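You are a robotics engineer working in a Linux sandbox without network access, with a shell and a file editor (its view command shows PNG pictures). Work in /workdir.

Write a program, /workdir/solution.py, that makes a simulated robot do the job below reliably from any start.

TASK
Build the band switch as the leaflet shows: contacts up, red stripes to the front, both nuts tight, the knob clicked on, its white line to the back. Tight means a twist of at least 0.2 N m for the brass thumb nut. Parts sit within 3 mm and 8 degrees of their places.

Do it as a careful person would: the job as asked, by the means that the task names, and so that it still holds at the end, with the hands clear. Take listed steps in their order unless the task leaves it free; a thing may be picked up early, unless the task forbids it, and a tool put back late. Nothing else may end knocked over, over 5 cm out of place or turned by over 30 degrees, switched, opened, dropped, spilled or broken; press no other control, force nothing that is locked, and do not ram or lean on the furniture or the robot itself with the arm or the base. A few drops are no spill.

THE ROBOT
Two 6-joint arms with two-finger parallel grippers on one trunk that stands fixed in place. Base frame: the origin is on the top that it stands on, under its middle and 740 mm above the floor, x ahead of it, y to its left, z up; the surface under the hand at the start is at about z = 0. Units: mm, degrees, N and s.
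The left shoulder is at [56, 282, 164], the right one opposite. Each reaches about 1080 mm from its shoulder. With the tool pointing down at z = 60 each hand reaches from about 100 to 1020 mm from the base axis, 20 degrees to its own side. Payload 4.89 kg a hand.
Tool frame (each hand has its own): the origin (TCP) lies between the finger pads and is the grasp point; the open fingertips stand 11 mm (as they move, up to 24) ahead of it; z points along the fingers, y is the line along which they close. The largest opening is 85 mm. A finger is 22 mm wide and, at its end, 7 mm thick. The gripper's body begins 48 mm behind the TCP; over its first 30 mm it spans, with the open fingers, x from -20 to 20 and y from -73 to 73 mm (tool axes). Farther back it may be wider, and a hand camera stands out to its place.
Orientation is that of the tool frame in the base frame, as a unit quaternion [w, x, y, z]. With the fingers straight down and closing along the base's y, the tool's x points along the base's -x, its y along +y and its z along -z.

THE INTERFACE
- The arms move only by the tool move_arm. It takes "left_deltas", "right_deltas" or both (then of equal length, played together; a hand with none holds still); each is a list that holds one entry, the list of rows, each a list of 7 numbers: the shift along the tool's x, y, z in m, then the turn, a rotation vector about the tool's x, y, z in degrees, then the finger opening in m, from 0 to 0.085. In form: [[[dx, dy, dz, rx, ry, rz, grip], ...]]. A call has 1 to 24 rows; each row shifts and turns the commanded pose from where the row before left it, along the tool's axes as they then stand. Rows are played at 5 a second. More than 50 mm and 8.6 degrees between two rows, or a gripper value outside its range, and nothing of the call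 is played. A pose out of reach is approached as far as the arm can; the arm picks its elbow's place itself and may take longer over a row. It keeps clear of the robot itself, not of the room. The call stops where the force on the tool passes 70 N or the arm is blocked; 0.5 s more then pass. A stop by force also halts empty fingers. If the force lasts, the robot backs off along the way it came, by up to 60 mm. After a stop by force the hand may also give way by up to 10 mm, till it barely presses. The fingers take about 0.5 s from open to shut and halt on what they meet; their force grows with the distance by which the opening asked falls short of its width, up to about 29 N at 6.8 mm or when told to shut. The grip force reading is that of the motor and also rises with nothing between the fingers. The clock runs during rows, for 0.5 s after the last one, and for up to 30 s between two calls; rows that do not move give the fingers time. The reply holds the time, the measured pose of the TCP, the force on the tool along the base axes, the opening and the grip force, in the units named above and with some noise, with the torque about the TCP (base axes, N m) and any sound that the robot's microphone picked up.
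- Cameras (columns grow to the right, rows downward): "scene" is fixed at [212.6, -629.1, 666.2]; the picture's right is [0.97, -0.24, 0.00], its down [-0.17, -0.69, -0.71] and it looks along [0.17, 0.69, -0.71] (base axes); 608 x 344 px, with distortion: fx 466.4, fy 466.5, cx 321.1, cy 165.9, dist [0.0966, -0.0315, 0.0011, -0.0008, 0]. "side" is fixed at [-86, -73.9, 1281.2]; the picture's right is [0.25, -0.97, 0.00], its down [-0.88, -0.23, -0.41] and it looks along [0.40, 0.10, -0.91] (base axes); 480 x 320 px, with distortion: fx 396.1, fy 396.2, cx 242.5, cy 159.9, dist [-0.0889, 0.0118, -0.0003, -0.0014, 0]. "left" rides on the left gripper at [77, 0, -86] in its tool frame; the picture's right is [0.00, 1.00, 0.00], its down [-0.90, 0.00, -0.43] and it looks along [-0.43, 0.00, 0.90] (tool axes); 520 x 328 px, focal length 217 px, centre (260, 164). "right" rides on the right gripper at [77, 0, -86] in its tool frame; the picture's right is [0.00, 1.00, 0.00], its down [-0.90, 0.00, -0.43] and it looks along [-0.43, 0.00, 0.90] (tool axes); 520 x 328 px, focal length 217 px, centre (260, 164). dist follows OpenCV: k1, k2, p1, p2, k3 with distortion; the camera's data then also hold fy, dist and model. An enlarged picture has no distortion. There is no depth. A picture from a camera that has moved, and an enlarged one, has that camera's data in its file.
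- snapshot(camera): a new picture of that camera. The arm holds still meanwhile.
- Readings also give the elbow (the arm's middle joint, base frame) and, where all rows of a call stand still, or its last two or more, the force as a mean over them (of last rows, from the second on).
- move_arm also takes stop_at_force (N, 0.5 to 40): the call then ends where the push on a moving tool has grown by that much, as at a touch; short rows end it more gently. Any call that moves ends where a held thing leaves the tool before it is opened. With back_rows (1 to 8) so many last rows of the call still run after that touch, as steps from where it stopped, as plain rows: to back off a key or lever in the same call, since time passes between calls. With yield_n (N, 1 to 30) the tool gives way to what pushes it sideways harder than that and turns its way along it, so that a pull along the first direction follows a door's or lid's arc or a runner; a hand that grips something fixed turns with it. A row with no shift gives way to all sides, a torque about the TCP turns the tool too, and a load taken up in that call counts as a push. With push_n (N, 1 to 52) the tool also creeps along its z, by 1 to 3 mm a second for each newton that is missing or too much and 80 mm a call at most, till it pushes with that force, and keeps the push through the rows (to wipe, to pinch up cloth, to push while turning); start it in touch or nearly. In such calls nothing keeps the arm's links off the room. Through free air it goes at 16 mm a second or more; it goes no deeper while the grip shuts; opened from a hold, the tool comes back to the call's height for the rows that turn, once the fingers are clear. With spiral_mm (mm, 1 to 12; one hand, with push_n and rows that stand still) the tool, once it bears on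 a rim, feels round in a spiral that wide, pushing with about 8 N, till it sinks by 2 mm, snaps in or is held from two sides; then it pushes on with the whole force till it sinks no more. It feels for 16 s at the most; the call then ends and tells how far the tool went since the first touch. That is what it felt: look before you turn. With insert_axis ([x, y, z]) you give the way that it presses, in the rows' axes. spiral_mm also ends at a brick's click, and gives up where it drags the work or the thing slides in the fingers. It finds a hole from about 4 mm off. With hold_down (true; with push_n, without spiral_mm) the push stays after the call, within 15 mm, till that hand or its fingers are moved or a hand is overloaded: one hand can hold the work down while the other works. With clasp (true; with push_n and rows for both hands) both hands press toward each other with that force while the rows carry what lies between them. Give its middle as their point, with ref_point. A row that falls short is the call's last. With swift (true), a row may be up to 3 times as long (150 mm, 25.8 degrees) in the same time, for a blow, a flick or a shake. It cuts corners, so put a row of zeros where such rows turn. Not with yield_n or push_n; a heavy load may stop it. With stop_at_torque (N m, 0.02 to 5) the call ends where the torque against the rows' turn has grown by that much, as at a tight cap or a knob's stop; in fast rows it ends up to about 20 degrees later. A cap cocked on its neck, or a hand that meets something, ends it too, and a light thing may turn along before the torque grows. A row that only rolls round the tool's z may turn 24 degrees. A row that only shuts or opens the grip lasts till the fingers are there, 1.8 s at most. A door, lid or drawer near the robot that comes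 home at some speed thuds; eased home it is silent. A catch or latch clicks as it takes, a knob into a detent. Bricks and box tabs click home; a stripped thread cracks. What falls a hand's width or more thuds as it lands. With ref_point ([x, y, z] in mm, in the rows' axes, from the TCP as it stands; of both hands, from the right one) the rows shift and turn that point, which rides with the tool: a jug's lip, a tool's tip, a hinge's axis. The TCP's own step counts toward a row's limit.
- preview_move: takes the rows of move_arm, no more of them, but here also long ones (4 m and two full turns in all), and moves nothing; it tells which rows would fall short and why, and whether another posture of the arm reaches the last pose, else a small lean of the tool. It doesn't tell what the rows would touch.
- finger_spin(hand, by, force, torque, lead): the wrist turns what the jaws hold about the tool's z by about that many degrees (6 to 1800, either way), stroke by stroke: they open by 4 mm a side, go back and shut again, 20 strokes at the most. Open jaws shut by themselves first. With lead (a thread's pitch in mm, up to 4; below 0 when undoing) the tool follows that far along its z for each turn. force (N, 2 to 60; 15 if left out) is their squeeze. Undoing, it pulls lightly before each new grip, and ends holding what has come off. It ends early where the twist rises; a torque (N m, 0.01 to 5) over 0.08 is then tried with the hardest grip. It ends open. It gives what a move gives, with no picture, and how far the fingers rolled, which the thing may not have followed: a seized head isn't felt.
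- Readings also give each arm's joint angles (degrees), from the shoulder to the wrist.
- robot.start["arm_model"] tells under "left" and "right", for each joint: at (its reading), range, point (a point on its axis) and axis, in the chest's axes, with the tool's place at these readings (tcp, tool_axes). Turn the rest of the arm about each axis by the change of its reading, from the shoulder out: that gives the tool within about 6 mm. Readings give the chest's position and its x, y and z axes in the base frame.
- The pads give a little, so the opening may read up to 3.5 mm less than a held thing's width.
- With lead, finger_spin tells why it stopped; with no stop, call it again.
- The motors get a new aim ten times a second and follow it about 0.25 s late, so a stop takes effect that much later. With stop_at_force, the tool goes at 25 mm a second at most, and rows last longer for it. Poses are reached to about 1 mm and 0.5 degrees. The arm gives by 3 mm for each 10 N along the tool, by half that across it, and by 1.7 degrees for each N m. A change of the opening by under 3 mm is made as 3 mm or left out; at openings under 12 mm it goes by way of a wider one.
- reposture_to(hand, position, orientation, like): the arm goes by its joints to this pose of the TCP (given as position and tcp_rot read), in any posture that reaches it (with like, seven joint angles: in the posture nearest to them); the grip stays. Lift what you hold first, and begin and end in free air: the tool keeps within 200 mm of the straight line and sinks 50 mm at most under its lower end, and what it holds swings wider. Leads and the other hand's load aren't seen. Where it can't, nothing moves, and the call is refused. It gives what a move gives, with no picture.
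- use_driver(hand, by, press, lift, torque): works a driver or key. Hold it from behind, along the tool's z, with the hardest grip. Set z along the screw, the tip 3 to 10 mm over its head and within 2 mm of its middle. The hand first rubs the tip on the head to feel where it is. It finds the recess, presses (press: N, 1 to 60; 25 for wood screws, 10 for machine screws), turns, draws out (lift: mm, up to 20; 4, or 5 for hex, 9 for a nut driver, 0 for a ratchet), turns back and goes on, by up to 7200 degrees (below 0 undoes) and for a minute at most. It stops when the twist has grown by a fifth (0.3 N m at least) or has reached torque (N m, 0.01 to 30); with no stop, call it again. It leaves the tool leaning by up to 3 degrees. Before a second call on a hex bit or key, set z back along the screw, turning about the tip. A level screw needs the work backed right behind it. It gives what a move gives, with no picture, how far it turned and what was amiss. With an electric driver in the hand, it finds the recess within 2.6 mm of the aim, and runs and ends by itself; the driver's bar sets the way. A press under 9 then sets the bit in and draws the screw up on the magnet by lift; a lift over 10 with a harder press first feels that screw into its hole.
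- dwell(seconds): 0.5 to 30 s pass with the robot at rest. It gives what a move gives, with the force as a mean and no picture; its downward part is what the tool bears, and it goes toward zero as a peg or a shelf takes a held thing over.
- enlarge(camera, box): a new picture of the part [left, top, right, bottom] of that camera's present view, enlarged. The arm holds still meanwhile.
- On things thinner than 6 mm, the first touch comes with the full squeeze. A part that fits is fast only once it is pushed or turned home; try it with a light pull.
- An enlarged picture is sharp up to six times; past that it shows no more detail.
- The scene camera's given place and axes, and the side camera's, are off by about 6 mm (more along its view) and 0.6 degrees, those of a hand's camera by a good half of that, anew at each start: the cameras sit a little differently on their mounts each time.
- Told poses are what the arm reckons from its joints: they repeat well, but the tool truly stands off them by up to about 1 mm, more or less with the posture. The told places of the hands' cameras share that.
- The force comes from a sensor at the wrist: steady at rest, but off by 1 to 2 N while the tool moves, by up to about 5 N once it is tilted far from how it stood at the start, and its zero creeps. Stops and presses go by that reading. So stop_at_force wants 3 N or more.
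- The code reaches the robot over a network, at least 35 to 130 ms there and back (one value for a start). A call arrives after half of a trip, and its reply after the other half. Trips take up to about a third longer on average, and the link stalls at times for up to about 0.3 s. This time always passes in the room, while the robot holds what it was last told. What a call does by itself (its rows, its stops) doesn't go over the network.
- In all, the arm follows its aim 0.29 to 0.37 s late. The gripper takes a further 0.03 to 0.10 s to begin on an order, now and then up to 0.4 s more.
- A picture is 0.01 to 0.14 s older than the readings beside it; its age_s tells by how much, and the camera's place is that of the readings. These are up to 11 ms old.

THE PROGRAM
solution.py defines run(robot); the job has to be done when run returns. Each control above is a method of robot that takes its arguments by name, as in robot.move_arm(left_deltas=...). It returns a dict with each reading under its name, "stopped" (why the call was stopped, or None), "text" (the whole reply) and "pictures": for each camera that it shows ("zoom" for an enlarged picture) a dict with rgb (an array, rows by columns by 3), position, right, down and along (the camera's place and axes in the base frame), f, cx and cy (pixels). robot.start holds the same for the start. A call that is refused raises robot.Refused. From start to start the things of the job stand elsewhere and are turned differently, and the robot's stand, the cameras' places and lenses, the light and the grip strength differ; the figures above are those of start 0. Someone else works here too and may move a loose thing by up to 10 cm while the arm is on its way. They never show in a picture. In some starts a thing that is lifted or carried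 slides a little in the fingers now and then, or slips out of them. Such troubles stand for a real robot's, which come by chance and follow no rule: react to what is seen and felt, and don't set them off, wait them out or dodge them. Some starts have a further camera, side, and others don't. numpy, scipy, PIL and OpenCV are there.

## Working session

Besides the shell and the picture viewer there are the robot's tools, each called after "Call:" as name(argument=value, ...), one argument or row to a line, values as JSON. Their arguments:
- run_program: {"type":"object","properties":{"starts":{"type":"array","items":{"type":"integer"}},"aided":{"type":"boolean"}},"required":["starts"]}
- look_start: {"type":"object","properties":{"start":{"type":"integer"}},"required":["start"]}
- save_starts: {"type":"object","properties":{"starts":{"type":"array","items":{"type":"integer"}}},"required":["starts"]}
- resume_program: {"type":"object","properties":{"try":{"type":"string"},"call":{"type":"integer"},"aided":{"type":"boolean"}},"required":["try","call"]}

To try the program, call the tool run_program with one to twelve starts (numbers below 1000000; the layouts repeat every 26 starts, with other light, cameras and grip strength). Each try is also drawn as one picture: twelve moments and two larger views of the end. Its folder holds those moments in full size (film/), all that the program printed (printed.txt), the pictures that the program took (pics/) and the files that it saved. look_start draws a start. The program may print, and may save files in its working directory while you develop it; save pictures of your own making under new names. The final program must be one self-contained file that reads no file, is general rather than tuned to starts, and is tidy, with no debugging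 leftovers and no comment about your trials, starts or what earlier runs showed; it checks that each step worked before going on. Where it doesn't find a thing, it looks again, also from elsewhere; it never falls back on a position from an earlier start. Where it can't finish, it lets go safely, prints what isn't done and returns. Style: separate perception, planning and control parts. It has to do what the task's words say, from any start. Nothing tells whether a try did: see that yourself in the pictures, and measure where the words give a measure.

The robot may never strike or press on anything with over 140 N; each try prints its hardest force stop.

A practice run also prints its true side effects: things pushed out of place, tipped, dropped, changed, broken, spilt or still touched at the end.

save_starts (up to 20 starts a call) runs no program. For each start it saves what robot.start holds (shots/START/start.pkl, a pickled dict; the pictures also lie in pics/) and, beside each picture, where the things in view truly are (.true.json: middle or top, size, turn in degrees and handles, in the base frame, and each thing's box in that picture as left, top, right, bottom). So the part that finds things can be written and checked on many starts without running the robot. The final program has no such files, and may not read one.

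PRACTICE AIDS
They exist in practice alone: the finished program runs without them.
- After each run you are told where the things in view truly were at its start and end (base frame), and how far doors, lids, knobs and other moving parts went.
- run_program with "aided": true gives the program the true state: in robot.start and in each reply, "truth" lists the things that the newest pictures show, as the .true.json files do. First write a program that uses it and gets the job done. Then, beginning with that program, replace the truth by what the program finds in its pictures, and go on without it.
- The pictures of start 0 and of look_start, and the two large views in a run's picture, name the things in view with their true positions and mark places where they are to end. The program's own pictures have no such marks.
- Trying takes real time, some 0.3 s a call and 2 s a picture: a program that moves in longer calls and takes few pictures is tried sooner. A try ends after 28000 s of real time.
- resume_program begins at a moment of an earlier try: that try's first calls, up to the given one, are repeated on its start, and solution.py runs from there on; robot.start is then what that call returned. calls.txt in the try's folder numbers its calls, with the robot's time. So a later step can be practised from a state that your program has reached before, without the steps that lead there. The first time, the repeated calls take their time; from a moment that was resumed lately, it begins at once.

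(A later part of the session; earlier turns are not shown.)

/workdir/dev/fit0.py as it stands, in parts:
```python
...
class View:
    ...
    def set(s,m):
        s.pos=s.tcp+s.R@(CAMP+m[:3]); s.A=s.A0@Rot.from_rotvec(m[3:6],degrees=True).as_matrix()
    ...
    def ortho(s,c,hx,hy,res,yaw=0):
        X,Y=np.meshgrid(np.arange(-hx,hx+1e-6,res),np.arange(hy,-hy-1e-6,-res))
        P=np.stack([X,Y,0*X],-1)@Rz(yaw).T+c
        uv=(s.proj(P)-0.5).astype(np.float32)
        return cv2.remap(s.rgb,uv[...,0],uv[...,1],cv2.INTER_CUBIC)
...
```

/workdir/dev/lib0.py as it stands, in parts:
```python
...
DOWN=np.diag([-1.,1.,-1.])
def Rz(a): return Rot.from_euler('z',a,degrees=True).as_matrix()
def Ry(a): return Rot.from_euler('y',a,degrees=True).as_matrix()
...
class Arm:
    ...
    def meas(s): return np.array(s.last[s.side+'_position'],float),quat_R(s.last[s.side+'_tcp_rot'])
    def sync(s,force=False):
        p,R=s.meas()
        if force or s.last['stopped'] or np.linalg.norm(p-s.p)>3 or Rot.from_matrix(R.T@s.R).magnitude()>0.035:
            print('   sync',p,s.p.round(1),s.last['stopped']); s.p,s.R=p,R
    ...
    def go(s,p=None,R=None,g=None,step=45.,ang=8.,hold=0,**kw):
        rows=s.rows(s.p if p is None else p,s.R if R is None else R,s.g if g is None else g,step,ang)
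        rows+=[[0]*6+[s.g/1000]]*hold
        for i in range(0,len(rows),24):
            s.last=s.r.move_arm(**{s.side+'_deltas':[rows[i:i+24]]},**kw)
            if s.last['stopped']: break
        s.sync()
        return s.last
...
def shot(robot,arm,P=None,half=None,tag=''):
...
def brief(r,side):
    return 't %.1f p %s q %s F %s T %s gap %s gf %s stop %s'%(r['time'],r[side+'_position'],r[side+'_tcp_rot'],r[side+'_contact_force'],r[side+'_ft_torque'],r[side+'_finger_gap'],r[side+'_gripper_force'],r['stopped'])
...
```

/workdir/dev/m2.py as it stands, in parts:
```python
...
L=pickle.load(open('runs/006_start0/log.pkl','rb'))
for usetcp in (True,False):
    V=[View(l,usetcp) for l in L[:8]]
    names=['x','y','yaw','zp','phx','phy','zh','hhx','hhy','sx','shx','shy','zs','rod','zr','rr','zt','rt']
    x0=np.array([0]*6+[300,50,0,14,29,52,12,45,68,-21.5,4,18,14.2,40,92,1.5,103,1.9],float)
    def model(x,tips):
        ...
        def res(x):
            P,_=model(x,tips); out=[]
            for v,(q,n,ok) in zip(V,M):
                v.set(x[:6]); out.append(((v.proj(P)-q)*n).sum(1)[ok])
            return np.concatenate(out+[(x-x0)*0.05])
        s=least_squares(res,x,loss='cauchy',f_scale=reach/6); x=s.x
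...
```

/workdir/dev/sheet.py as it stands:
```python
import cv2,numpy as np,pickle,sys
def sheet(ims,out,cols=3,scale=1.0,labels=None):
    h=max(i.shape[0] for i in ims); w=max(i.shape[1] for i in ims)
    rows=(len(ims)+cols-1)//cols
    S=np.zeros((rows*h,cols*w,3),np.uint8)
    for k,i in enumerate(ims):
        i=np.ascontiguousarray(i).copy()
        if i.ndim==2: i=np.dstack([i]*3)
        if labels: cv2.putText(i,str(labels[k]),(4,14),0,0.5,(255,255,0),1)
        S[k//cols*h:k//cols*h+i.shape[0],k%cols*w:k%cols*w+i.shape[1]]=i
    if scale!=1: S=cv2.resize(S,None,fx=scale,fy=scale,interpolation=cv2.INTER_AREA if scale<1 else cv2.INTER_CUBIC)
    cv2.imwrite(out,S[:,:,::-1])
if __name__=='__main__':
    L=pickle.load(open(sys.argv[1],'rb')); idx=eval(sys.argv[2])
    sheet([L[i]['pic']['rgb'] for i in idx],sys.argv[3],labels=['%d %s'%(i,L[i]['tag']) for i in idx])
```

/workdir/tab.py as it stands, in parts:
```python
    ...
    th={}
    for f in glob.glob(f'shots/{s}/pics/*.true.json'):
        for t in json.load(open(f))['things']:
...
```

View /workdir/pics/a.png

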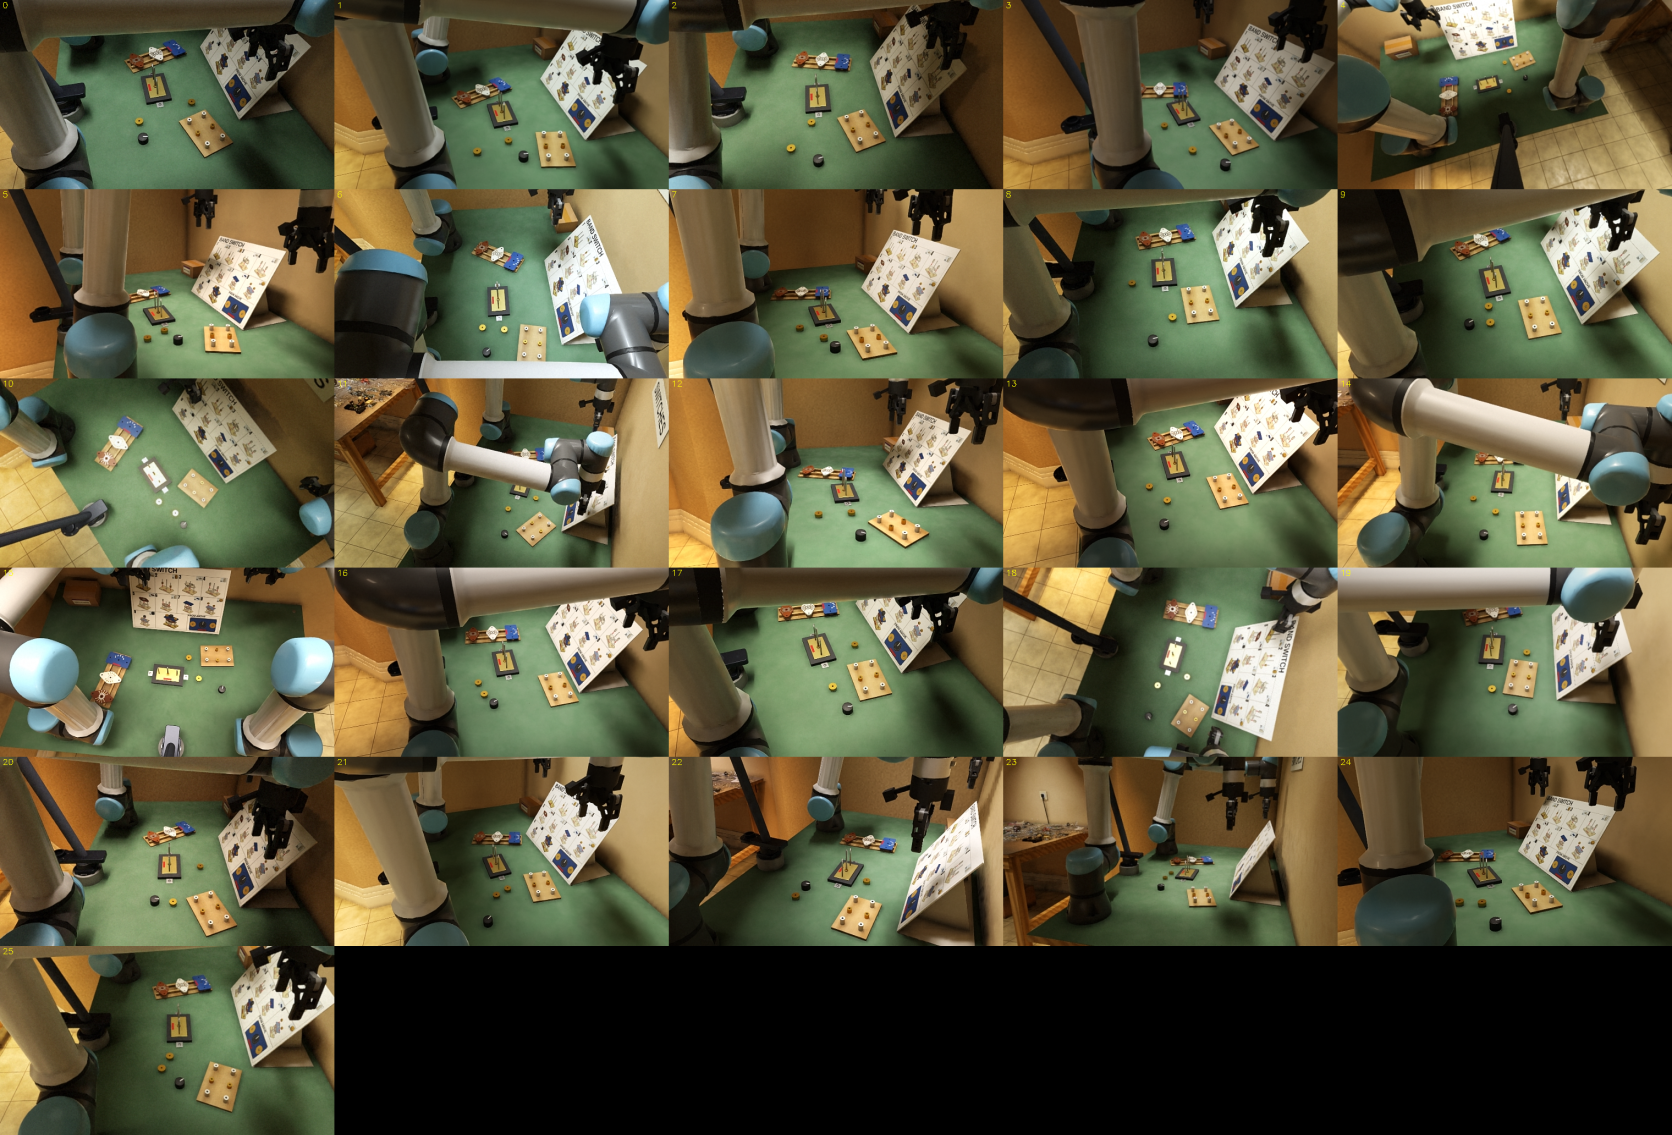

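```bash
cd /workdir; python3 dev/m2.py
```

```text
16 0.215 [-3.76  0.37  5.91 -0.12  0.45  0.19]
10 0.2 [-3.65  0.29  4.18 -0.04  0.46  0.27]
6 0.192 [-3.62  0.29  4.01 -0.04  0.46  0.27]
3 0.18 [-3.52  0.15  3.77 -0.05  0.49  0.27]
7 0.243 [-3.74  0.46  5.28 -0.08  0.34  0.6 ]
4 0.226 [-3.69  0.49  4.99 -0.08  0.33  0.63]
3 0.212 [-3.69  0.48  5.05 -0.08  0.33  0.62]
2 0.185 [-3.61  0.52  4.62 -0.08  0.32  0.62]
2 0.188 [-3.65  0.48  4.76 -0.08  0.33  0.62]
{'x': 300.07, 'y': 49.92, 'yaw': 0.01, 'zp': 13.22, 'phx': 28.72, 'phy': 51.88, 'zh': 11.75, 'hhx': 45.39, 'hhy': 70.59, 'sx': -23.43, 'shx': 5.27, 'shy': 18.14, 'zs': 13.64, 'rod': 40.38, 'zr': 90.41, 'rr': 1.56, 'zt': 103.44, 'rt': 1.86}
[-0.04 -0.03 -0.08] 0.146
[-0.01 -0.05  0.05] 0.138
[-0.09  0.08  0.14] 0.175
[-0.16  0.02 -0.15] 0.187
[ 0.23 -0.02  0.05] 0.101
[-0.05  0.03 -0.09] 0.127
[ 0.07 -0.07 -0.01] 0.136
[ 0.05  0.09 -0.01] 0.094
16 0.215 [-3.38  0.54  5.   -0.11  0.27  0.74]
10 0.192 [-3.28  0.33  4.07 -0.07  0.33  0.7 ]
6 0.178 [-3.14  0.35  3.84 -0.1   0.33  0.71]
3 0.167 [-2.93  0.36  3.42 -0.12  0.33  0.7 ]
7 0.229 [-3.23  0.38  3.91 -0.08  0.32  0.69]
4 0.199 [-3.17  0.36  3.57 -0.08  0.34  0.66]
3 0.187 [-3.07  0.38  3.25 -0.08  0.33  0.66]
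2 0.154 [-2.98  0.37  2.89 -0.09  0.34  0.66]
2 0.16 [-3.02  0.36  3.13 -0.09  0.34  0.67]
{'x': 301.46, 'y': 50.12, 'yaw': -0.05, 'zp': 13.43, 'phx': 28.94, 'phy': 52.27, 'zh': 11.86, 'hhx': 45.76, 'hhy': 71.11, 'sx': -23.59, 'shx': 5.29, 'shy': 18.27, 'zs': 13.96, 'rod': 40.68, 'zr': 91.1, 'rr': 1.54, 'zt': 104.28, 'rt': 1.82}
[-0.05  0.12 -0.25] 0.14
[ 0.14 -0.04  0.14] 0.174
[-0.08  0.    0.09] 0.135
[-0.04 -0.03 -0.04] 0.15
[-0.04 -0.    0.08] 0.098
[-0.07 -0.05 -0.11] 0.148
[0.02 0.11 0.1 ] 0.115
[ 0.12  0.01 -0.22] 0.086
```

```bash
cd /workdir; sed -i 's/return np.concatenate(out+\[(x-x0)\*0.05\])/return np.concatenate(out+[(x-x0)*0.05]+[[(x[6+13]-40)*3]]*200)/; s/for usetcp in (True,False)/for usetcp in (True,)/; s/,12,45,68,-21.5,4,18,14.2,40,92,1.5,103,1.9/,12,45,70,-23.2,5.2,18,14.2,40,90.5,1.5,103,1.8/' dev/m2.py; python3 dev/m2.py; python3 - <<'E'
import sys; sys.path.insert(0,'dev')
from fit0 import *
L=pickle.load(open('runs/006_start0/log.pkl','rb'))
x=np.load('dev/mount1.npy')
V=[View(l) for l in L]
for v in V: v.set(x[:6])
def grid(im,hx,hy,res,step):
    im=im.copy()
    for k in np.arange(-(hx//step)*step,hx+1,step): im[:,int(round((k+hx)/res))]=(im[:,int(round((k+hx)/res))]*0.6+np.array([0,100,100 if k else 0]))
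    for k in np.arange(-(hy//step)*step,hy+1,step): im[int(round((k+hy)/res))]=(im[int(round((k+hy)/res))]*0.6+np.array([0,100,100 if k else 0]))
    return im
ims=[grid(V[i].ortho(np.array([300,50,14.]),52,78,0.2),52,78,0.2,10) for i in (0,1,2)]
sheet(ims,'pics/b.png')
E
```

```text
16 0.166 [-3.68  0.22  5.27 -0.1   0.49  0.19]
10 0.147 [-3.66  0.28  4.28 -0.04  0.46  0.27]
6 0.137 [-3.63  0.28  4.04 -0.04  0.46  0.27]
3 0.13 [-3.45  0.16  3.72 -0.06  0.49  0.27]
7 0.195 [-4.06  0.47  6.58 -0.08  0.33  0.63]
4 0.173 [-4.07  0.49  6.61 -0.08  0.32  0.65]
3 0.162 [-4.07  0.48  6.59 -0.08  0.32  0.64]
2 0.14 [-4.05  0.46  6.57 -0.08  0.34  0.62]
2 0.14 [-4.05  0.47  6.55 -0.08  0.33  0.65]
{'x': 300.06, 'y': 49.92, 'yaw': -0.02, 'zp': 13.38, 'phx': 28.46, 'phy': 51.45, 'zh': 12.03, 'hhx': 44.99, 'hhy': 69.95, 'sx': -23.23, 'shx': 5.22, 'shy': 18.0, 'zs': 13.7, 'rod': 40.0, 'zr': 90.01, 'rr': 1.55, 'zt': 102.91, 'rt': 1.84}
[-0.05 -0.03 -0.05] 0.139
[-0.01 -0.05 -0.06] 0.126
[-0.17  0.09  0.24] 0.156
[-0.15 -0.   -0.08] 0.185
[ 0.24 -0.05 -0.06] 0.099
[-0.06  0.05 -0.04] 0.152
[ 0.08 -0.05 -0.14] 0.138
[0.05 0.06 0.05] 0.088
```

View /workdir/pics/b.png

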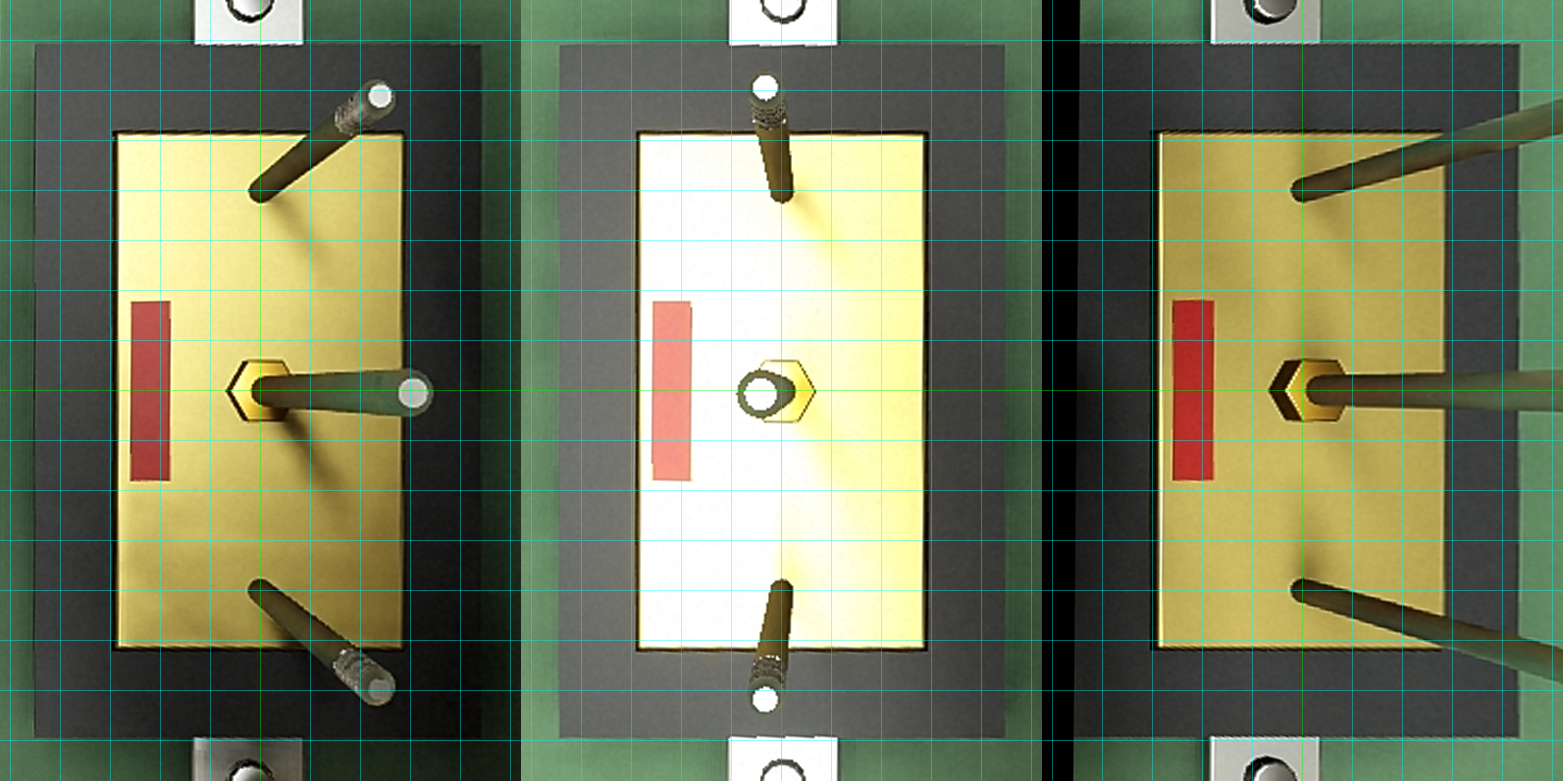

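```bash
cd /workdir; python3 - <<'E'
import json,glob
W=[]
for s in range(26):
    th={}
    for f in glob.glob(f'shots/{s}/pics/*.true.json'):
        for t in json.load(open(f))['things']: th[t['name']]=t
    t=th['brown wafer']; W.append((s,t['centre'][0],t['centre'][1],t['yaw']))
open('dev/e3.py','w').write('W='+repr(W)+'''
def prev(robot,A,way):
    p,R,g=A.p,A.R,A.g
    rows=[]
    for q,Q in way: rows+=A.rows(q,Q,70,step=200,ang=45)
    A.p,A.R,A.g=p,R,g
    return robot.preview_move(**{A.side+'_deltas':[rows]})
def run(robot):
    L=Arm(robot,'left');A=Arm(robot,'right')
    for park in ([450,520,330],[650,330,350]):
        L.go(park); print(L.last['left_joint angles'],L.last['left_elbow'])
        A.go([330,50,250])
        for s,x,y,yaw in W:
            if x>200 and s!=6: continue
            for yw in (yaw,yaw+180):
                R=Rz(yw)@DOWN
                r=prev(robot,A,[([x,y,160],R),([x,y,36],R)]); print('R',s,x,y,yw,r['text'][:260].replace('\\n',' | '))
    print(r)
    A.go([400,-300,250]); L.go([330,200,250])
    for s,x,y,yaw in W:
        for yw in (yaw,yaw+180):
            R=Rz(yw)@DOWN
            r=prev(robot,L,[([x,y,160],R),([x,y,36],R)]); print('L',s,x,y,yw,r['text'][:260].replace('\\n',' | '))
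''')
E
cat dev/lib0.py dev/e3.py > solution.py
```

```text
(no output)
```

Call:
run_program(
  starts=[0],
)

```text
start 0: the program ran to its end; ended at 25 s after 110 calls; force stops 0; side effects: none; picture: runs/007_start0/film.png
truly, at the start (base frame, mm): white wafer middle [337.0, 236.0, 21.0], turned -72.0 degrees; brown wafer middle [253.0, 209.0, 21.0], turned -72.0 degrees; blue dial plate middle [421.0, 262.0, 20.0], turned -72.0 degrees; long white spacer middle [428.0, -124.0, 18.0], turned -74.0 degrees; short brass spacer middle [441.0, -172.0, 15.0], turned -74.0 degrees; long white spacer middle [454.0, -220.0, 18.0], turned -74.0 degrees; long white spacer middle [375.0, -139.0, 18.0], turned -74.0 degrees; short brass spacer middle [388.0, -187.0, 15.0], turned -74.0 degrees; long white spacer middle [401.0, -235.0, 18.0], turned -74.0 degrees; brass thumb nut middle [408.0, -52.0, 7.0], turned -73.0 degrees; brass thumb nut middle [220.0, -93.0, 7.0], turned -88.0 degrees; pointer knob middle [222.0, -163.0, 11.0], turned -104.0 degrees; peg board middle [414.0, -180.0, 9.0], turned -74.0 degrees; leaflet middle [634.0, 50.0, 133.0], turned -90.0 degrees; switch part carton middle [670.0, 520.0, 35.0], turned -85.0 degrees; wafer rest middle [337.0, 236.0, 9.0], turned -72.0 degrees
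truly, at the end (base frame, mm): white wafer middle [337.0, 236.0, 21.0], turned -72.0 degrees; brown wafer middle [253.0, 209.0, 21.0], turned -72.0 degrees; blue dial plate middle [421.0, 262.0, 20.0], turned -72.0 degrees; long white spacer middle [428.0, -124.0, 18.0], turned -74.0 degrees; short brass spacer middle [441.0, -172.0, 15.0], turned -74.0 degrees; long white spacer middle [454.0, -220.0, 18.0], turned -74.0 degrees; long white spacer middle [375.0, -139.0, 18.0], turned -74.0 degrees; short brass spacer middle [388.0, -187.0, 15.0], turned -74.0 degrees; long white spacer middle [401.0, -235.0, 18.0], turned -74.0 degrees; brass thumb nut middle [408.0, -52.0, 7.0], turned -73.0 degrees; brass thumb nut middle [220.0, -93.0, 7.0], turned -88.0 degrees; pointer knob middle [222.0, -163.0, 11.0], turned -104.0 degrees; wafer rest middle [337.0, 236.0, 9.0], turned -72.0 degrees; peg board middle [414.0, -180.0, 9.0], turned -74.0 degrees; switch frame middle [300.0, 50.0, 55.0], turned -90.0 degrees; leaflet middle [634.0, 50.0, 133.0], turned -90.0 degrees
ould meet the robot's body; short by 94.0 mm and 0.0 degrees; no clear posture reaches the last pose from here; it does with the tool turned by [2.0, 15.0, 0.0] degrees about the base axes)
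L 17 233.0 298.0 82.0 left hand would fall short: row 3 (row 3: the arm would meet the robot's body; short by 94.0 mm and 0.0 degrees; no clear posture reaches the last pose from here; it does with the tool turned by [-9.0, 12.0, 0.0] degrees about the base axes)
L 18 234.0 256.0 -84.0 every row is in reach
L 18 234.0 256.0 96.0 every row is in reach
L 19 196.0 176.0 -69.0 every row is in reach
L 19 196.0 176.0 111.0 every row is in reach
L 20 225.0 243.0 -60.0 every row is in reach
L 20 225.0 243.0 120.0 every row is in reach
L 21 284.0 289.0 -112.0 every row is in reach
L 21 284.0 289.0 68.0 every row is in reach
L 22 218.0 304.0 -87.0 left hand would fall short: row 2, 3 (row 2: the arm would meet the robot's body; short by 8.0 mm and 4.0 degrees; no clear posture reaches the last pose from here; it does with the tool turned by [-1.0, 15.0, 0.0] degrees about the base axes)
L 22 218.0 304.0 93.0 left hand would fall short: row 3, 4 (row 3: the arm would meet the robot's body; short by 8.0 mm and 4.0 degrees; no clear posture reaches the last pose from here; it does with the tool turned by [-1.0, 15.0, 0.0] degrees about the base axes)
L 23 192.0 216.0 -68.0 every row is in reach
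L 23 192.0 216.0 112.0 every row is in reach
L 24 210.0 301.0 -111.0 left hand would fall short: row 3, 4 (row 3: the arm would meet the robot's body; short by 11.0 mm and 7.0 degrees; no clear posture reaches the last pose from here; it does with the tool turned by [5.0, 14.0, 0.0] degrees about the base axes)
L 24 210.0 301.0 69.0 left hand would fall short: row 2, 3 (row 2: the arm would meet the robot's body; short by 7.0 mm and 3.0 degrees; no clear posture reaches the last pose from here; it does with the tool turned by [-6.0, 14.0, 0.0] degrees about the base axes)
L 25 236.0 277.0 -77.0 left hand would fall short: row 3 (row 3: the arm would meet the robot's body; short by 14.0 mm and 0.0 degrees; no clear posture reaches the last pose from here; it does with the tool turned by [-3.0, 15.0, 0.0] degrees about the base axes)
L 25 236.0 277.0 103.0 left hand would fall short: row 4 (row 4: the arm would meet the robot's body; short by 14.0 mm and 0.0 degrees; no clear posture reaches the last pose from here; it does with the tool turned by [3.0, -15.0, 0.0] degrees about the base axes)
```

```bash
cd /workdir; sed -E 's/hand would fall short//; s/; no clear posture.*//; s/the arm would meet//' runs/007_start0/printed.txt | cut -c1-120 | awk '!/^L/ || NR%2==0'; grep '^{' runs/007_start0/printed.txt | cut -c1-600
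```

```text
[-33.9, -15.4, 0.0, 105.7, 90.3, 89.7, -34.0] [-30.0, 351.1, 574.1]
R 1 172.0 183.0 -70.0 right : row 2, 3 (row 2:  the other arm; short by 44.0 mm and 14.0 degrees
R 1 172.0 183.0 110.0 right : row 3, 4 (row 3:  the other arm; short by 14.0 mm and 7.0 degrees
R 3 177.0 254.0 -109.0 right : row 3, 4 (row 3:  the other arm; short by 65.0 mm and 27.0 degrees
R 3 177.0 254.0 71.0 right : row 2, 3 (row 2:  the other arm; short by 98.0 mm and 25.0 degrees
R 4 196.0 295.0 -97.0 right : row 3, 4 (row 3:  the other arm; short by 80.0 mm and 26.0 degrees
R 4 196.0 295.0 83.0 right : row 2, 3 (row 2:  the other arm; short by 115.0 mm and 33.0 degrees
R 6 235.0 351.0 -123.0 right : row 2, 3, 4 (row 2:  the other arm; short by 4.0 mm and 1.0 degrees
R 6 235.0 351.0 57.0 right : row 2, 3 (row 2:  the other arm; short by 94.0 mm and 16.0 degrees
R 7 166.0 283.0 -104.0 right : row 3, 4 (row 3:  the other arm; short by 102.0 mm and 36.0 degrees
R 7 166.0 283.0 76.0 right : row 2, 3 (row 2:  the other arm; short by 127.0 mm and 32.0 degrees
R 10 166.0 178.0 -68.0 right : row 2, 3 (row 2:  the other arm; short by 44.0 mm and 13.0 degrees
R 10 166.0 178.0 112.0 right : row 3, 4 (row 3:  the other arm; short by 11.0 mm and 6.0 degrees
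R 11 177.0 236.0 -69.0 right : row 2, 3 (row 2:  the other arm; short by 76.0 mm and 21.0 degrees
R 11 177.0 236.0 111.0 right : row 3, 4 (row 3:  the other arm; short by 63.0 mm and 27.0 degrees
R 12 169.0 272.0 -108.0 right : row 3, 4 (row 3:  the other arm; short by 87.0 mm and 33.0 degrees
R 12 169.0 272.0 72.0 right : row 2, 3 (row 2:  the other arm; short by 117.0 mm and 30.0 degrees
R 14 179.0 219.0 -84.0 right : row 2, 3 (row 2:  the other arm; short by 64.0 mm and 22.0 degrees
R 14 179.0 219.0 96.0 right : row 3, 4 (row 3:  the other arm; short by 58.0 mm and 23.0 degrees
R 15 170.0 317.0 -102.0 right : row 3, 4 (row 3:  the other arm; short by 108.0 mm and 35.0 degrees
R 15 170.0 317.0 78.0 right : row 2, 3 (row 2:  the other arm; short by 149.0 mm and 36.0 degrees
R 16 189.0 249.0 -95.0 right : row 3, 4 (row 3:  the other arm; short by 68.0 mm and 25.0 degrees
R 16 189.0 249.0 85.0 right : row 2, 3 (row 2:  the other arm; short by 88.0 mm and 29.0 degrees
R 19 196.0 176.0 -69.0 right : row 2, 3 (row 2:  the other arm; short by 27.0 mm and 9.0 degrees
R 19 196.0 176.0 111.0 right : row 4 (row 4:  the other arm; short by 114.0 mm and 0.0 degrees; another posture of the a
R 23 192.0 216.0 -68.0 right : row 2, 3 (row 2:  the other arm; short by 55.0 mm and 15.0 degrees
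R 23 192.0 216.0 112.0 right : row 3, 4 (row 3:  the other arm; short by 26.0 mm and 12.0 degrees
[-4.4, 12.1, 0.0, 76.0, 88.1, 90.0, -4.4] [149.2, 420.1, 580.0]
R 1 172.0 183.0 -70.0 right : row 2, 3 (row 2:  the other arm; short by 27.0 mm and 8.0 degrees
R 1 172.0 183.0 110.0 right : row 4 (row 4:  the other arm; short by 120.0 mm and 0.0 degrees; another posture of the ar
R 3 177.0 254.0 -109.0 right : row 3, 4 (row 3:  the other arm; short by 57.0 mm and 23.0 degrees
R 3 177.0 254.0 71.0 right : row 2, 3 (row 2:  the other arm; short by 69.0 mm and 18.0 degrees
R 4 196.0 295.0 -97.0 right : row 3, 4 (row 3:  the other arm; short by 79.0 mm and 26.0 degrees
R 4 196.0 295.0 83.0 right : row 2, 3 (row 2:  the other arm; short by 79.0 mm and 23.0 degrees
R 6 235.0 351.0 -123.0 right : row 3, 4 (row 3: joint 6 at its end (1 is at the shoulder); short by 35.0 mm and 13.0 deg
R 6 235.0 351.0 57.0 right : row 2, 3 (row 2:  the other arm; short by 22.0 mm and 4.0 degrees; another posture of the a
R 7 166.0 283.0 -104.0 right : row 3, 4 (row 3:  the other arm; short by 101.0 mm and 35.0 degrees
R 7 166.0 283.0 76.0 right : row 2, 3 (row 2:  the other arm; short by 101.0 mm and 26.0 degrees
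R 10 166.0 178.0 -68.0 right : row 2, 3 (row 2:  the other arm; short by 29.0 mm and 9.0 degrees
R 10 166.0 178.0 112.0 right : row 4 (row 4:  the other arm; short by 124.0 mm and 0.0 degrees; another posture of the a
R 11 177.0 236.0 -69.0 right : row 2, 3 (row 2:  the other arm; short by 49.0 mm and 13.0 degrees
R 11 177.0 236.0 111.0 right : row 3, 4 (row 3:  the other arm; short by 46.0 mm and 20.0 degrees
R 12 169.0 272.0 -108.0 right : row 3, 4 (row 3:  the other arm; short by 85.0 mm and 32.0 degrees
R 12 169.0 272.0 72.0 right : row 2, 3 (row 2:  the other arm; short by 87.0 mm and 21.0 degrees
R 14 179.0 219.0 -84.0 right : row 2, 3 (row 2:  the other arm; short by 17.0 mm and 6.0 degrees
R 14 179.0 219.0 96.0 right : row 3, 4 (row 3:  the other arm; short by 39.0 mm and 16.0 degrees
R 15 170.0 317.0 -102.0 right : row 2, 3, 4 (row 2:  the other arm; short by 23.0 mm and 7.0 degrees
R 15 170.0 317.0 78.0 right : row 2, 3 (row 2:  the other arm; short by 131.0 mm and 31.0 degrees
R 16 189.0 249.0 -95.0 right : row 3, 4 (row 3:  the other arm; short by 41.0 mm and 15.0 degrees
R 16 189.0 249.0 85.0 right : row 2, 3 (row 2:  the other arm; short by 54.0 mm and 17.0 degrees
R 19 196.0 176.0 -69.0 right : row 3 (row 3:  the other arm; short by 116.0 mm and 0.0 degrees; another posture of the a
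R 19 196.0 176.0 111.0 every row is in reach
R 23 192.0 216.0 -68.0 right : row 2, 3 (row 2:  the other arm; short by 18.0 mm and 5.0 degrees
R 23 192.0 216.0 112.0 right : row 4 (row 4:  the other arm; short by 106.0 mm and 0.0 degrees; another posture of the a
{'stopped': None, 'text': 'right : row 4 (row 4:  the other arm; short by 106.0 mm and 0.0 degrees; another posture of t
L 0 253.0 209.0 -72.0 every row is in reach
L 1 172.0 183.0 -70.0 every row is in reach
L 2 244.0 296.0 -104.0 left : row 4 (row 4:  the robot's body; short by 19.0 mm and 0.0 degrees
L 3 177.0 254.0 -109.0 left : row 4 (row 4:  the robot's body; short by 125.0 mm and 1.0 degrees
L 4 196.0 295.0 -97.0 left : row 3, 4 (row 3:  the robot's body; short by 19.0 mm and 10.0 degrees
L 5 209.0 257.0 -80.0 left : row 3 (row 3:  the robot's body; short by 19.0 mm and 0.0 degrees
L 6 235.0 351.0 -123.0 left : row 4 (row 4:  the robot's body; short by 80.0 mm and 0.0 degrees
L 7 166.0 283.0 -104.0 left : row 3, 4 (row 3:  the robot's body; short by 32.0 mm and 16.0 degrees
L 8 235.0 244.0 -79.0 every row is in reach
L 9 212.0 251.0 -69.0 left : row 3 (row 3:  the robot's body; short by 14.0 mm and 0.0 degrees
L 10 166.0 178.0 -68.0 every row is in reach
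L 11 177.0 236.0 -69.0 left : row 3 (row 3:  the robot's body; short by 22.0 mm and 0.0 degrees
L 12 169.0 272.0 -108.0 left : row 3, 4 (row 3:  the robot's body; short by 21.0 mm and 12.0 degrees
L 13 264.0 213.0 -76.0 every row is in reach
L 14 179.0 219.0 -84.0 left : row 3 (row 3:  the robot's body; short by 8.0 mm and 0.0 degrees
L 15 170.0 317.0 -102.0 left : row 3, 4 (row 3:  the robot's body; short by 51.0 mm and 24.0 degrees
L 16 189.0 249.0 -95.0 left : row 4 (row 4:  the robot's body; short by 25.0 mm and 0.0 degrees
L 17 233.0 298.0 -98.0 left : row 4 (row 4:  the robot's body; short by 94.0 mm and 0.0 degrees
L 18 234.0 256.0 -84.0 every row is in reach
L 19 196.0 176.0 -69.0 every row is in reach
L 20 225.0 243.0 -60.0 every row is in reach
L 21 284.0 289.0 -112.0 every row is in reach
L 22 218.0 304.0 -87.0 left : row 2, 3 (row 2:  the robot's body; short by 8.0 mm and 4.0 degrees
L 23 192.0 216.0 -68.0 every row is in reach
L 24 210.0 301.0 -111.0 left : row 3, 4 (row 3:  the robot's body; short by 11.0 mm and 7.0 degrees
L 25 236.0 277.0 -77.0 left : row 3 (row 3:  the robot's body; short by 14.0 mm and 0.0 degrees
{'stopped': None, 'text': 'right hand would fall short: row 4 (row 4: the arm would meet the other arm; short by 106.0 mm and 0.0 degrees; another posture of the arm reaches the last pose)', 'right hand would fall short': 'row 4 (row 4: the arm would meet the other arm; short by 106.0 mm and 0.0 degrees; another posture of the arm reaches the last pose)', 'pictures': {}}
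```

```bash
cd /workdir; python3 - <<'E'
s=open('dev/e3.py').read()
s=s[:s.index('def run')]+'''
def run(robot):
    L=Arm(robot,'left');A=Arm(robot,'right')
    A.go([400,-330,280]); L.go([330,200,250]); L.go(R=Rz(-90)@DOWN)
    def scan(arm):
      for s,x,y,yaw in W+[(99,140,330,-90),(99,140,330,-120),(99,140,330,-60),(99,200,380,-120),(99,200,380,-60),(99,130,230,-90)]:
        if y<230: continue
        o=''
        for lean in (0,15,25,35,45,55):
            R=Rz(yaw)@Ry(lean)@DOWN
            p=np.array([x,y,20])-R[:,2]*17
            r=prev(robot,arm,[(p+[0,0,110],R),(p+[0,0,50],R),(p,R)]); t=r['text']
            o+=' ok   ' if 'every row' in t else ' %s%-4s'%('B' if 'body' in t else 'A' if 'other arm' in t else 'J',t.split('short by ')[1].split('.')[0])
        print(arm.side,s,x,y,yaw,o)
    scan(L)
    L.go(R=DOWN); L.go([650,330,350]); A.go([330,50,250]); A.go(R=Rz(-90)@DOWN)
    scan(A)
'''
open('dev/e3.py','w').write(s)
E
cat dev/lib0.py dev/e3.py > solution.py
```

```text
(no output)
```

Call:
run_program(
  starts=[0],
  aided=true,
)

```text
start 0: the program ran to its end; ended at 52 s after 307 calls; force stops 0; side effects: none; picture: runs/008_start0/film.png
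truly, at the start (base frame, mm): white wafer middle [337.0, 236.0, 21.0], turned -72.0 degrees; brown wafer middle [253.0, 209.0, 21.0], turned -72.0 degrees; blue dial plate middle [421.0, 262.0, 20.0], turned -72.0 degrees; long white spacer middle [428.0, -124.0, 18.0], turned -74.0 degrees; short brass spacer middle [441.0, -172.0, 15.0], turned -74.0 degrees; long white spacer middle [454.0, -220.0, 18.0], turned -74.0 degrees; long white spacer middle [375.0, -139.0, 18.0], turned -74.0 degrees; short brass spacer middle [388.0, -187.0, 15.0], turned -74.0 degrees; long white spacer middle [401.0, -235.0, 18.0], turned -74.0 degrees; brass thumb nut middle [408.0, -52.0, 7.0], turned -73.0 degrees; brass thumb nut middle [220.0, -93.0, 7.0], turned -88.0 degrees; pointer knob middle [222.0, -163.0, 11.0], turned -104.0 degrees; peg board middle [414.0, -180.0, 9.0], turned -74.0 degrees; leaflet middle [634.0, 50.0, 133.0], turned -90.0 degrees; switch part carton middle [670.0, 520.0, 35.0], turned -85.0 degrees; wafer rest middle [337.0, 236.0, 9.0], turned -72.0 degrees
truly, at the end (base frame, mm): white wafer middle [337.0, 236.0, 21.0], turned -72.0 degrees; brown wafer middle [253.0, 209.0, 21.0], turned -72.0 degrees; blue dial plate middle [421.0, 262.0, 20.0], turned -72.0 degrees; long white spacer middle [428.0, -124.0, 18.0], turned -74.0 degrees; short brass spacer middle [441.0, -172.0, 15.0], turned -74.0 degrees; long white spacer middle [454.0, -220.0, 18.0], turned -74.0 degrees; long white spacer middle [375.0, -139.0, 18.0], turned -74.0 degrees; short brass spacer middle [388.0, -187.0, 15.0], turned -74.0 degrees; long white spacer middle [401.0, -235.0, 18.0], turned -74.0 degrees; brass thumb nut middle [408.0, -52.0, 7.0], turned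 -73.0 degrees; brass thumb nut middle [220.0, -93.0, 7.0], turned -88.0 degrees; pointer knob middle [222.0, -163.0, 11.0], turned -104.0 degrees; switch frame middle [300.0, 50.0, 55.0], turned -90.0 degrees; wafer rest middle [337.0, 236.0, 9.0], turned -72.0 degrees; leaflet middle [634.0, 50.0, 133.0], turned -90.0 degrees; peg board middle [414.0, -180.0, 9.0], turned -74.0 degrees
  ok    ok    ok   
left 15 170.0 317.0 -102.0  B56   B19   B22   ok    ok    ok   
left 16 189.0 249.0 -95.0  B25   ok    ok    ok    ok    ok   
left 17 233.0 298.0 -98.0  B46   ok    ok    ok    ok    ok   
left 18 234.0 256.0 -84.0  ok    ok    ok    ok    ok    ok   
left 20 225.0 243.0 -60.0  ok    ok    ok    ok    ok    ok   
left 21 284.0 289.0 -112.0  ok    ok    ok    ok    ok    ok   
left 22 218.0 304.0 -87.0  B13   ok    ok    ok    ok    ok   
left 24 210.0 301.0 -111.0  B16   B30   B9    ok    ok    ok   
left 25 236.0 277.0 -77.0  B15   ok    ok    ok    ok    ok   
left 99 140 330 -90  B86   B50   B19   B49   B49   B48  
left 99 140 330 -120  B84   B49   B34   B25   B16   B12  
left 99 140 330 -60  B84   B48   B22   B52   ok    ok   
left 99 200 380 -120  B54   B29   B25   B20   B16   B15  
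left 99 200 380 -60  B69   B25   B3    ok    ok    ok   
left 99 130 230 -90  B4    ok    ok    ok    ok    ok   
right 2 244.0 296.0 -104.0  ok    ok    ok    ok    ok    ok   
right 3 177.0 254.0 -109.0  A69   A64   A61   A57   A51   A45  
right 4 196.0 295.0 -97.0  A73   A69   A66   A61   A56   A50  
right 5 209.0 257.0 -80.0  A29   A15   A4    ok    ok    ok   
right 6 235.0 351.0 -123.0  J95   J94   J94   J93   J93   J93  
right 7 166.0 283.0 -104.0  A96   A90   A87   A82   A77   A73  
right 8 235.0 244.0 -79.0  ok    ok    ok    ok    ok    ok   
right 9 212.0 251.0 -69.0  A9    ok    ok    ok    ok    ok   
right 11 177.0 236.0 -69.0  A29   A9    A49   ok    ok    ok   
right 12 169.0 272.0 -108.0  A87   A83   A80   A75   A71   A66  
right 15 170.0 317.0 -102.0  A119  A109  A106  A103  A99   A95  
right 16 189.0 249.0 -95.0  A51   A42   A35   A27   A19   A11  
right 17 233.0 298.0 -98.0  ok    A4    A4    A4    ok    ok   
right 18 234.0 256.0 -84.0  ok    ok    ok    ok    ok    ok   
right 20 225.0 243.0 -60.0  ok    ok    ok    ok    ok    ok   
right 21 284.0 289.0 -112.0  ok    ok    ok    ok    ok    ok   
right 22 218.0 304.0 -87.0  A42   A38   A32   A27   A19   A13  
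right 24 210.0 301.0 -111.0  A57   A57   A56   A58   A58   A56  
right 25 236.0 277.0 -77.0  ok    ok    ok    ok    ok    ok   
right 99 140 330 -90  A160  A136  A131  A126  A120  A116 
right 99 140 330 -120  A160  A147  A145  A144  A144  A141 
right 99 140 330 -60  A160  A113  A104  A96   A94   A92  
right 99 200 380 -120  J112  J110  J113  A118  A119  A119 
right 99 200 380 -60  A94   A76   A60   ok    ok    ok   
right 99 130 230 -90  A69   A54   A43   A41   A40   A38
```

```bash
cd /workdir; cat runs/008_start0/printed.txt
```

```text
left 2 244.0 296.0 -104.0  B19   ok    ok    ok    ok    ok   
left 3 177.0 254.0 -109.0  B8    ok    ok    ok    ok    ok   
left 4 196.0 295.0 -97.0  B26   B14   ok    ok    ok    ok   
left 5 209.0 257.0 -80.0  B20   ok    ok    ok    ok    ok   
left 6 235.0 351.0 -123.0  B31   B14   B25   B30   B26   B11  
left 7 166.0 283.0 -104.0  B38   B22   ok    ok    ok    ok   
left 8 235.0 244.0 -79.0  ok    ok    ok    ok    ok    ok   
left 9 212.0 251.0 -69.0  B14   ok    ok    ok    ok    ok   
left 11 177.0 236.0 -69.0  B21   ok    ok    ok    ok    ok   
left 12 169.0 272.0 -108.0  B28   B14   ok    ok    ok    ok   
left 15 170.0 317.0 -102.0  B56   B19   B22   ok    ok    ok   
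left 16 189.0 249.0 -95.0  B25   ok    ok    ok    ok    ok   
left 17 233.0 298.0 -98.0  B46   ok    ok    ok    ok    ok   
left 18 234.0 256.0 -84.0  ok    ok    ok    ok    ok    ok   
left 20 225.0 243.0 -60.0  ok    ok    ok    ok    ok    ok   
left 21 284.0 289.0 -112.0  ok    ok    ok    ok    ok    ok   
left 22 218.0 304.0 -87.0  B13   ok    ok    ok    ok    ok   
left 24 210.0 301.0 -111.0  B16   B30   B9    ok    ok    ok   
left 25 236.0 277.0 -77.0  B15   ok    ok    ok    ok    ok   
left 99 140 330 -90  B86   B50   B19   B49   B49   B48  
left 99 140 330 -120  B84   B49   B34   B25   B16   B12  
left 99 140 330 -60  B84   B48   B22   B52   ok    ok   
left 99 200 380 -120  B54   B29   B25   B20   B16   B15  
left 99 200 380 -60  B69   B25   B3    ok    ok    ok   
left 99 130 230 -90  B4    ok    ok    ok    ok    ok   
right 2 244.0 296.0 -104.0  ok    ok    ok    ok    ok    ok   
right 3 177.0 254.0 -109.0  A69   A64   A61   A57   A51   A45  
right 4 196.0 295.0 -97.0  A73   A69   A66   A61   A56   A50  
right 5 209.0 257.0 -80.0  A29   A15   A4    ok    ok    ok   
right 6 235.0 351.0 -123.0  J95   J94   J94   J93   J93   J93  
right 7 166.0 283.0 -104.0  A96   A90   A87   A82   A77   A73  
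right 8 235.0 244.0 -79.0  ok    ok    ok    ok    ok    ok   
right 9 212.0 251.0 -69.0  A9    ok    ok    ok    ok    ok   
right 11 177.0 236.0 -69.0  A29   A9    A49   ok    ok    ok   
right 12 169.0 272.0 -108.0  A87   A83   A80   A75   A71   A66  
right 15 170.0 317.0 -102.0  A119  A109  A106  A103  A99   A95  
right 16 189.0 249.0 -95.0  A51   A42   A35   A27   A19   A11  
right 17 233.0 298.0 -98.0  ok    A4    A4    A4    ok    ok   
right 18 234.0 256.0 -84.0  ok    ok    ok    ok    ok    ok   
right 20 225.0 243.0 -60.0  ok    ok    ok    ok    ok    ok   
right 21 284.0 289.0 -112.0  ok    ok    ok    ok    ok    ok   
right 22 218.0 304.0 -87.0  A42   A38   A32   A27   A19   A13  
right 24 210.0 301.0 -111.0  A57   A57   A56   A58   A58   A56  
right 25 236.0 277.0 -77.0  ok    ok    ok    ok    ok    ok   
right 99 140 330 -90  A160  A136  A131  A126  A120  A116 
right 99 140 330 -120  A160  A147  A145  A144  A144  A141 
right 99 140 330 -60  A160  A113  A104  A96   A94   A92  
right 99 200 380 -120  J112  J110  J113  A118  A119  A119 
right 99 200 380 -60  A94   A76   A60   ok    ok    ok   
right 99 130 230 -90  A69   A54   A43   A41   A40   A38  
```

```bash
cd /workdir; cat > dev/e4.py <<'E'
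def tipoff(g): return float(np.interp(g,[0,14,28,56,85],[23.9,24.3,23.7,19.6,11]))
def settle(A,p,R=None):
    p=np.array(p,float); A.go(p,R,hold=3)
    for k in range(2):
        e=p-A.meas()[0]
        if np.abs(e).max()<0.25: break
        A.go(A.p+e,hold=2)
def say(t,A): print(t,brief(A.last,A.side)[:175], [v for k,v in A.last.items() if 'sound' in k or 'hear' in k])
def run(robot):
    L=Arm(robot,'left');A=Arm(robot,'right')
    T=robot.start['truth']; T=T['things'] if isinstance(T,dict) else T
    get=lambda n:[t for t in T if t['name']==n]
    LP=[450,450,300]; RP=[400,-330,280]
    L.go(LP); A.go([400,-150,250]); A.go(R=Rz(90)@DOWN)
    def do(A,t,w,R,R2,tipz,dest,top,seat,tag,release=True):
        c=np.array(t['centre'],float); z0,z1=t['foot_top_z']
        g=np.array([c[0],c[1],z0+tipz])-R[:,2]*tipoff(w)
        off=R.T@(np.array([c[0],c[1],z0])-g)
        A.go([g[0],g[1],190],R,g=w+16); settle(A,g+[0,0,35]); shot(robot,A,[c[0],c[1],z1],w*1.4+12,tag+' pre')
        settle(A,g); A.go(g=w-8,hold=4); say(tag+' grip',A); shot(robot,A,[c[0],c[1],z1],w*1.2+10,tag+' grip')
        A.go(A.p+[0,0,15],step=5); A.go(A.p+[0,0,120-z0-15]); say('lift',A)
        h=np.array([dest[0],dest[1],top+5])-R2@off
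        A.go([h[0],h[1],A.p[2]],R2); settle(A,h); say('hover',A); shot(robot,A,[dest[0],dest[1],top+5+(z1-z0)*0.6],w*1.2+10,tag+' hover')
        A.go(A.p+[0,0,seat-top-5-4],step=5,stop_at_force=6); say('down: bottom z %.1f'%(A.meas()[0]+R2@off)[2],A)
        if release:
            A.go(g=w+12,hold=3); A.go(A.p+[0,0,40],step=20); A.go([A.p[0],A.p[1],190],hold=1); shot(robot,A,[dest[0],dest[1],seat+20],70,tag+' after')
    Y=Rz(90)@DOWN
    rods=[(300,10),(300,90)]
    def flat(n,seat,lean,tipz):
        A.go(RP); t=get(n)[0]; L.go([330,250,250]); 
        do(L,t,56,Rz(t['yaw'])@Ry(lean)@DOWN,Rz(-90)@Ry(lean)@DOWN,tipz,(300,50),103,seat,n); L.go([350,300,250]); L.go(LP,DOWN); A.go([400,-150,250])
    for t,r in zip(get('short brass spacer'),rods): do(A,t,14,Y,Y,5,r,90,14,'brass')
    flat('white wafer',28,0,-2)
    W=get('long white spacer')
    for t,r in zip(W[:2],rods): do(A,t,14,Y,Y,6,r,90,32,'long')
    flat('brown wafer',52,35,-3)
    for t,r in zip(W[2:],rods): do(A,t,14,Y,Y,6,r,90,56,'long')
    flat('blue dial plate',76,0,-3)
    t=get('brass thumb nut')[0]
    do(A,t,25,Y,Y,3.5,rods[0],90,82,'nut',False)
    for k in range(2):
        r=robot.finger_spin(hand='right',by=1800,force=15,torque=0.3,lead=0.8); A.last=r; say('spin',A); print([ (k,v) for k,v in r.items() if not k.startswith(('left_','right_','chest','truth','text'))])
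    A.sync(True); A.g=40; A.go(A.p+[0,0,30],hold=1); shot(robot,A,[300,10,90],40,'nut after')
E
cat dev/lib0.py dev/e4.py > solution.py
```

```text
(no output)
```

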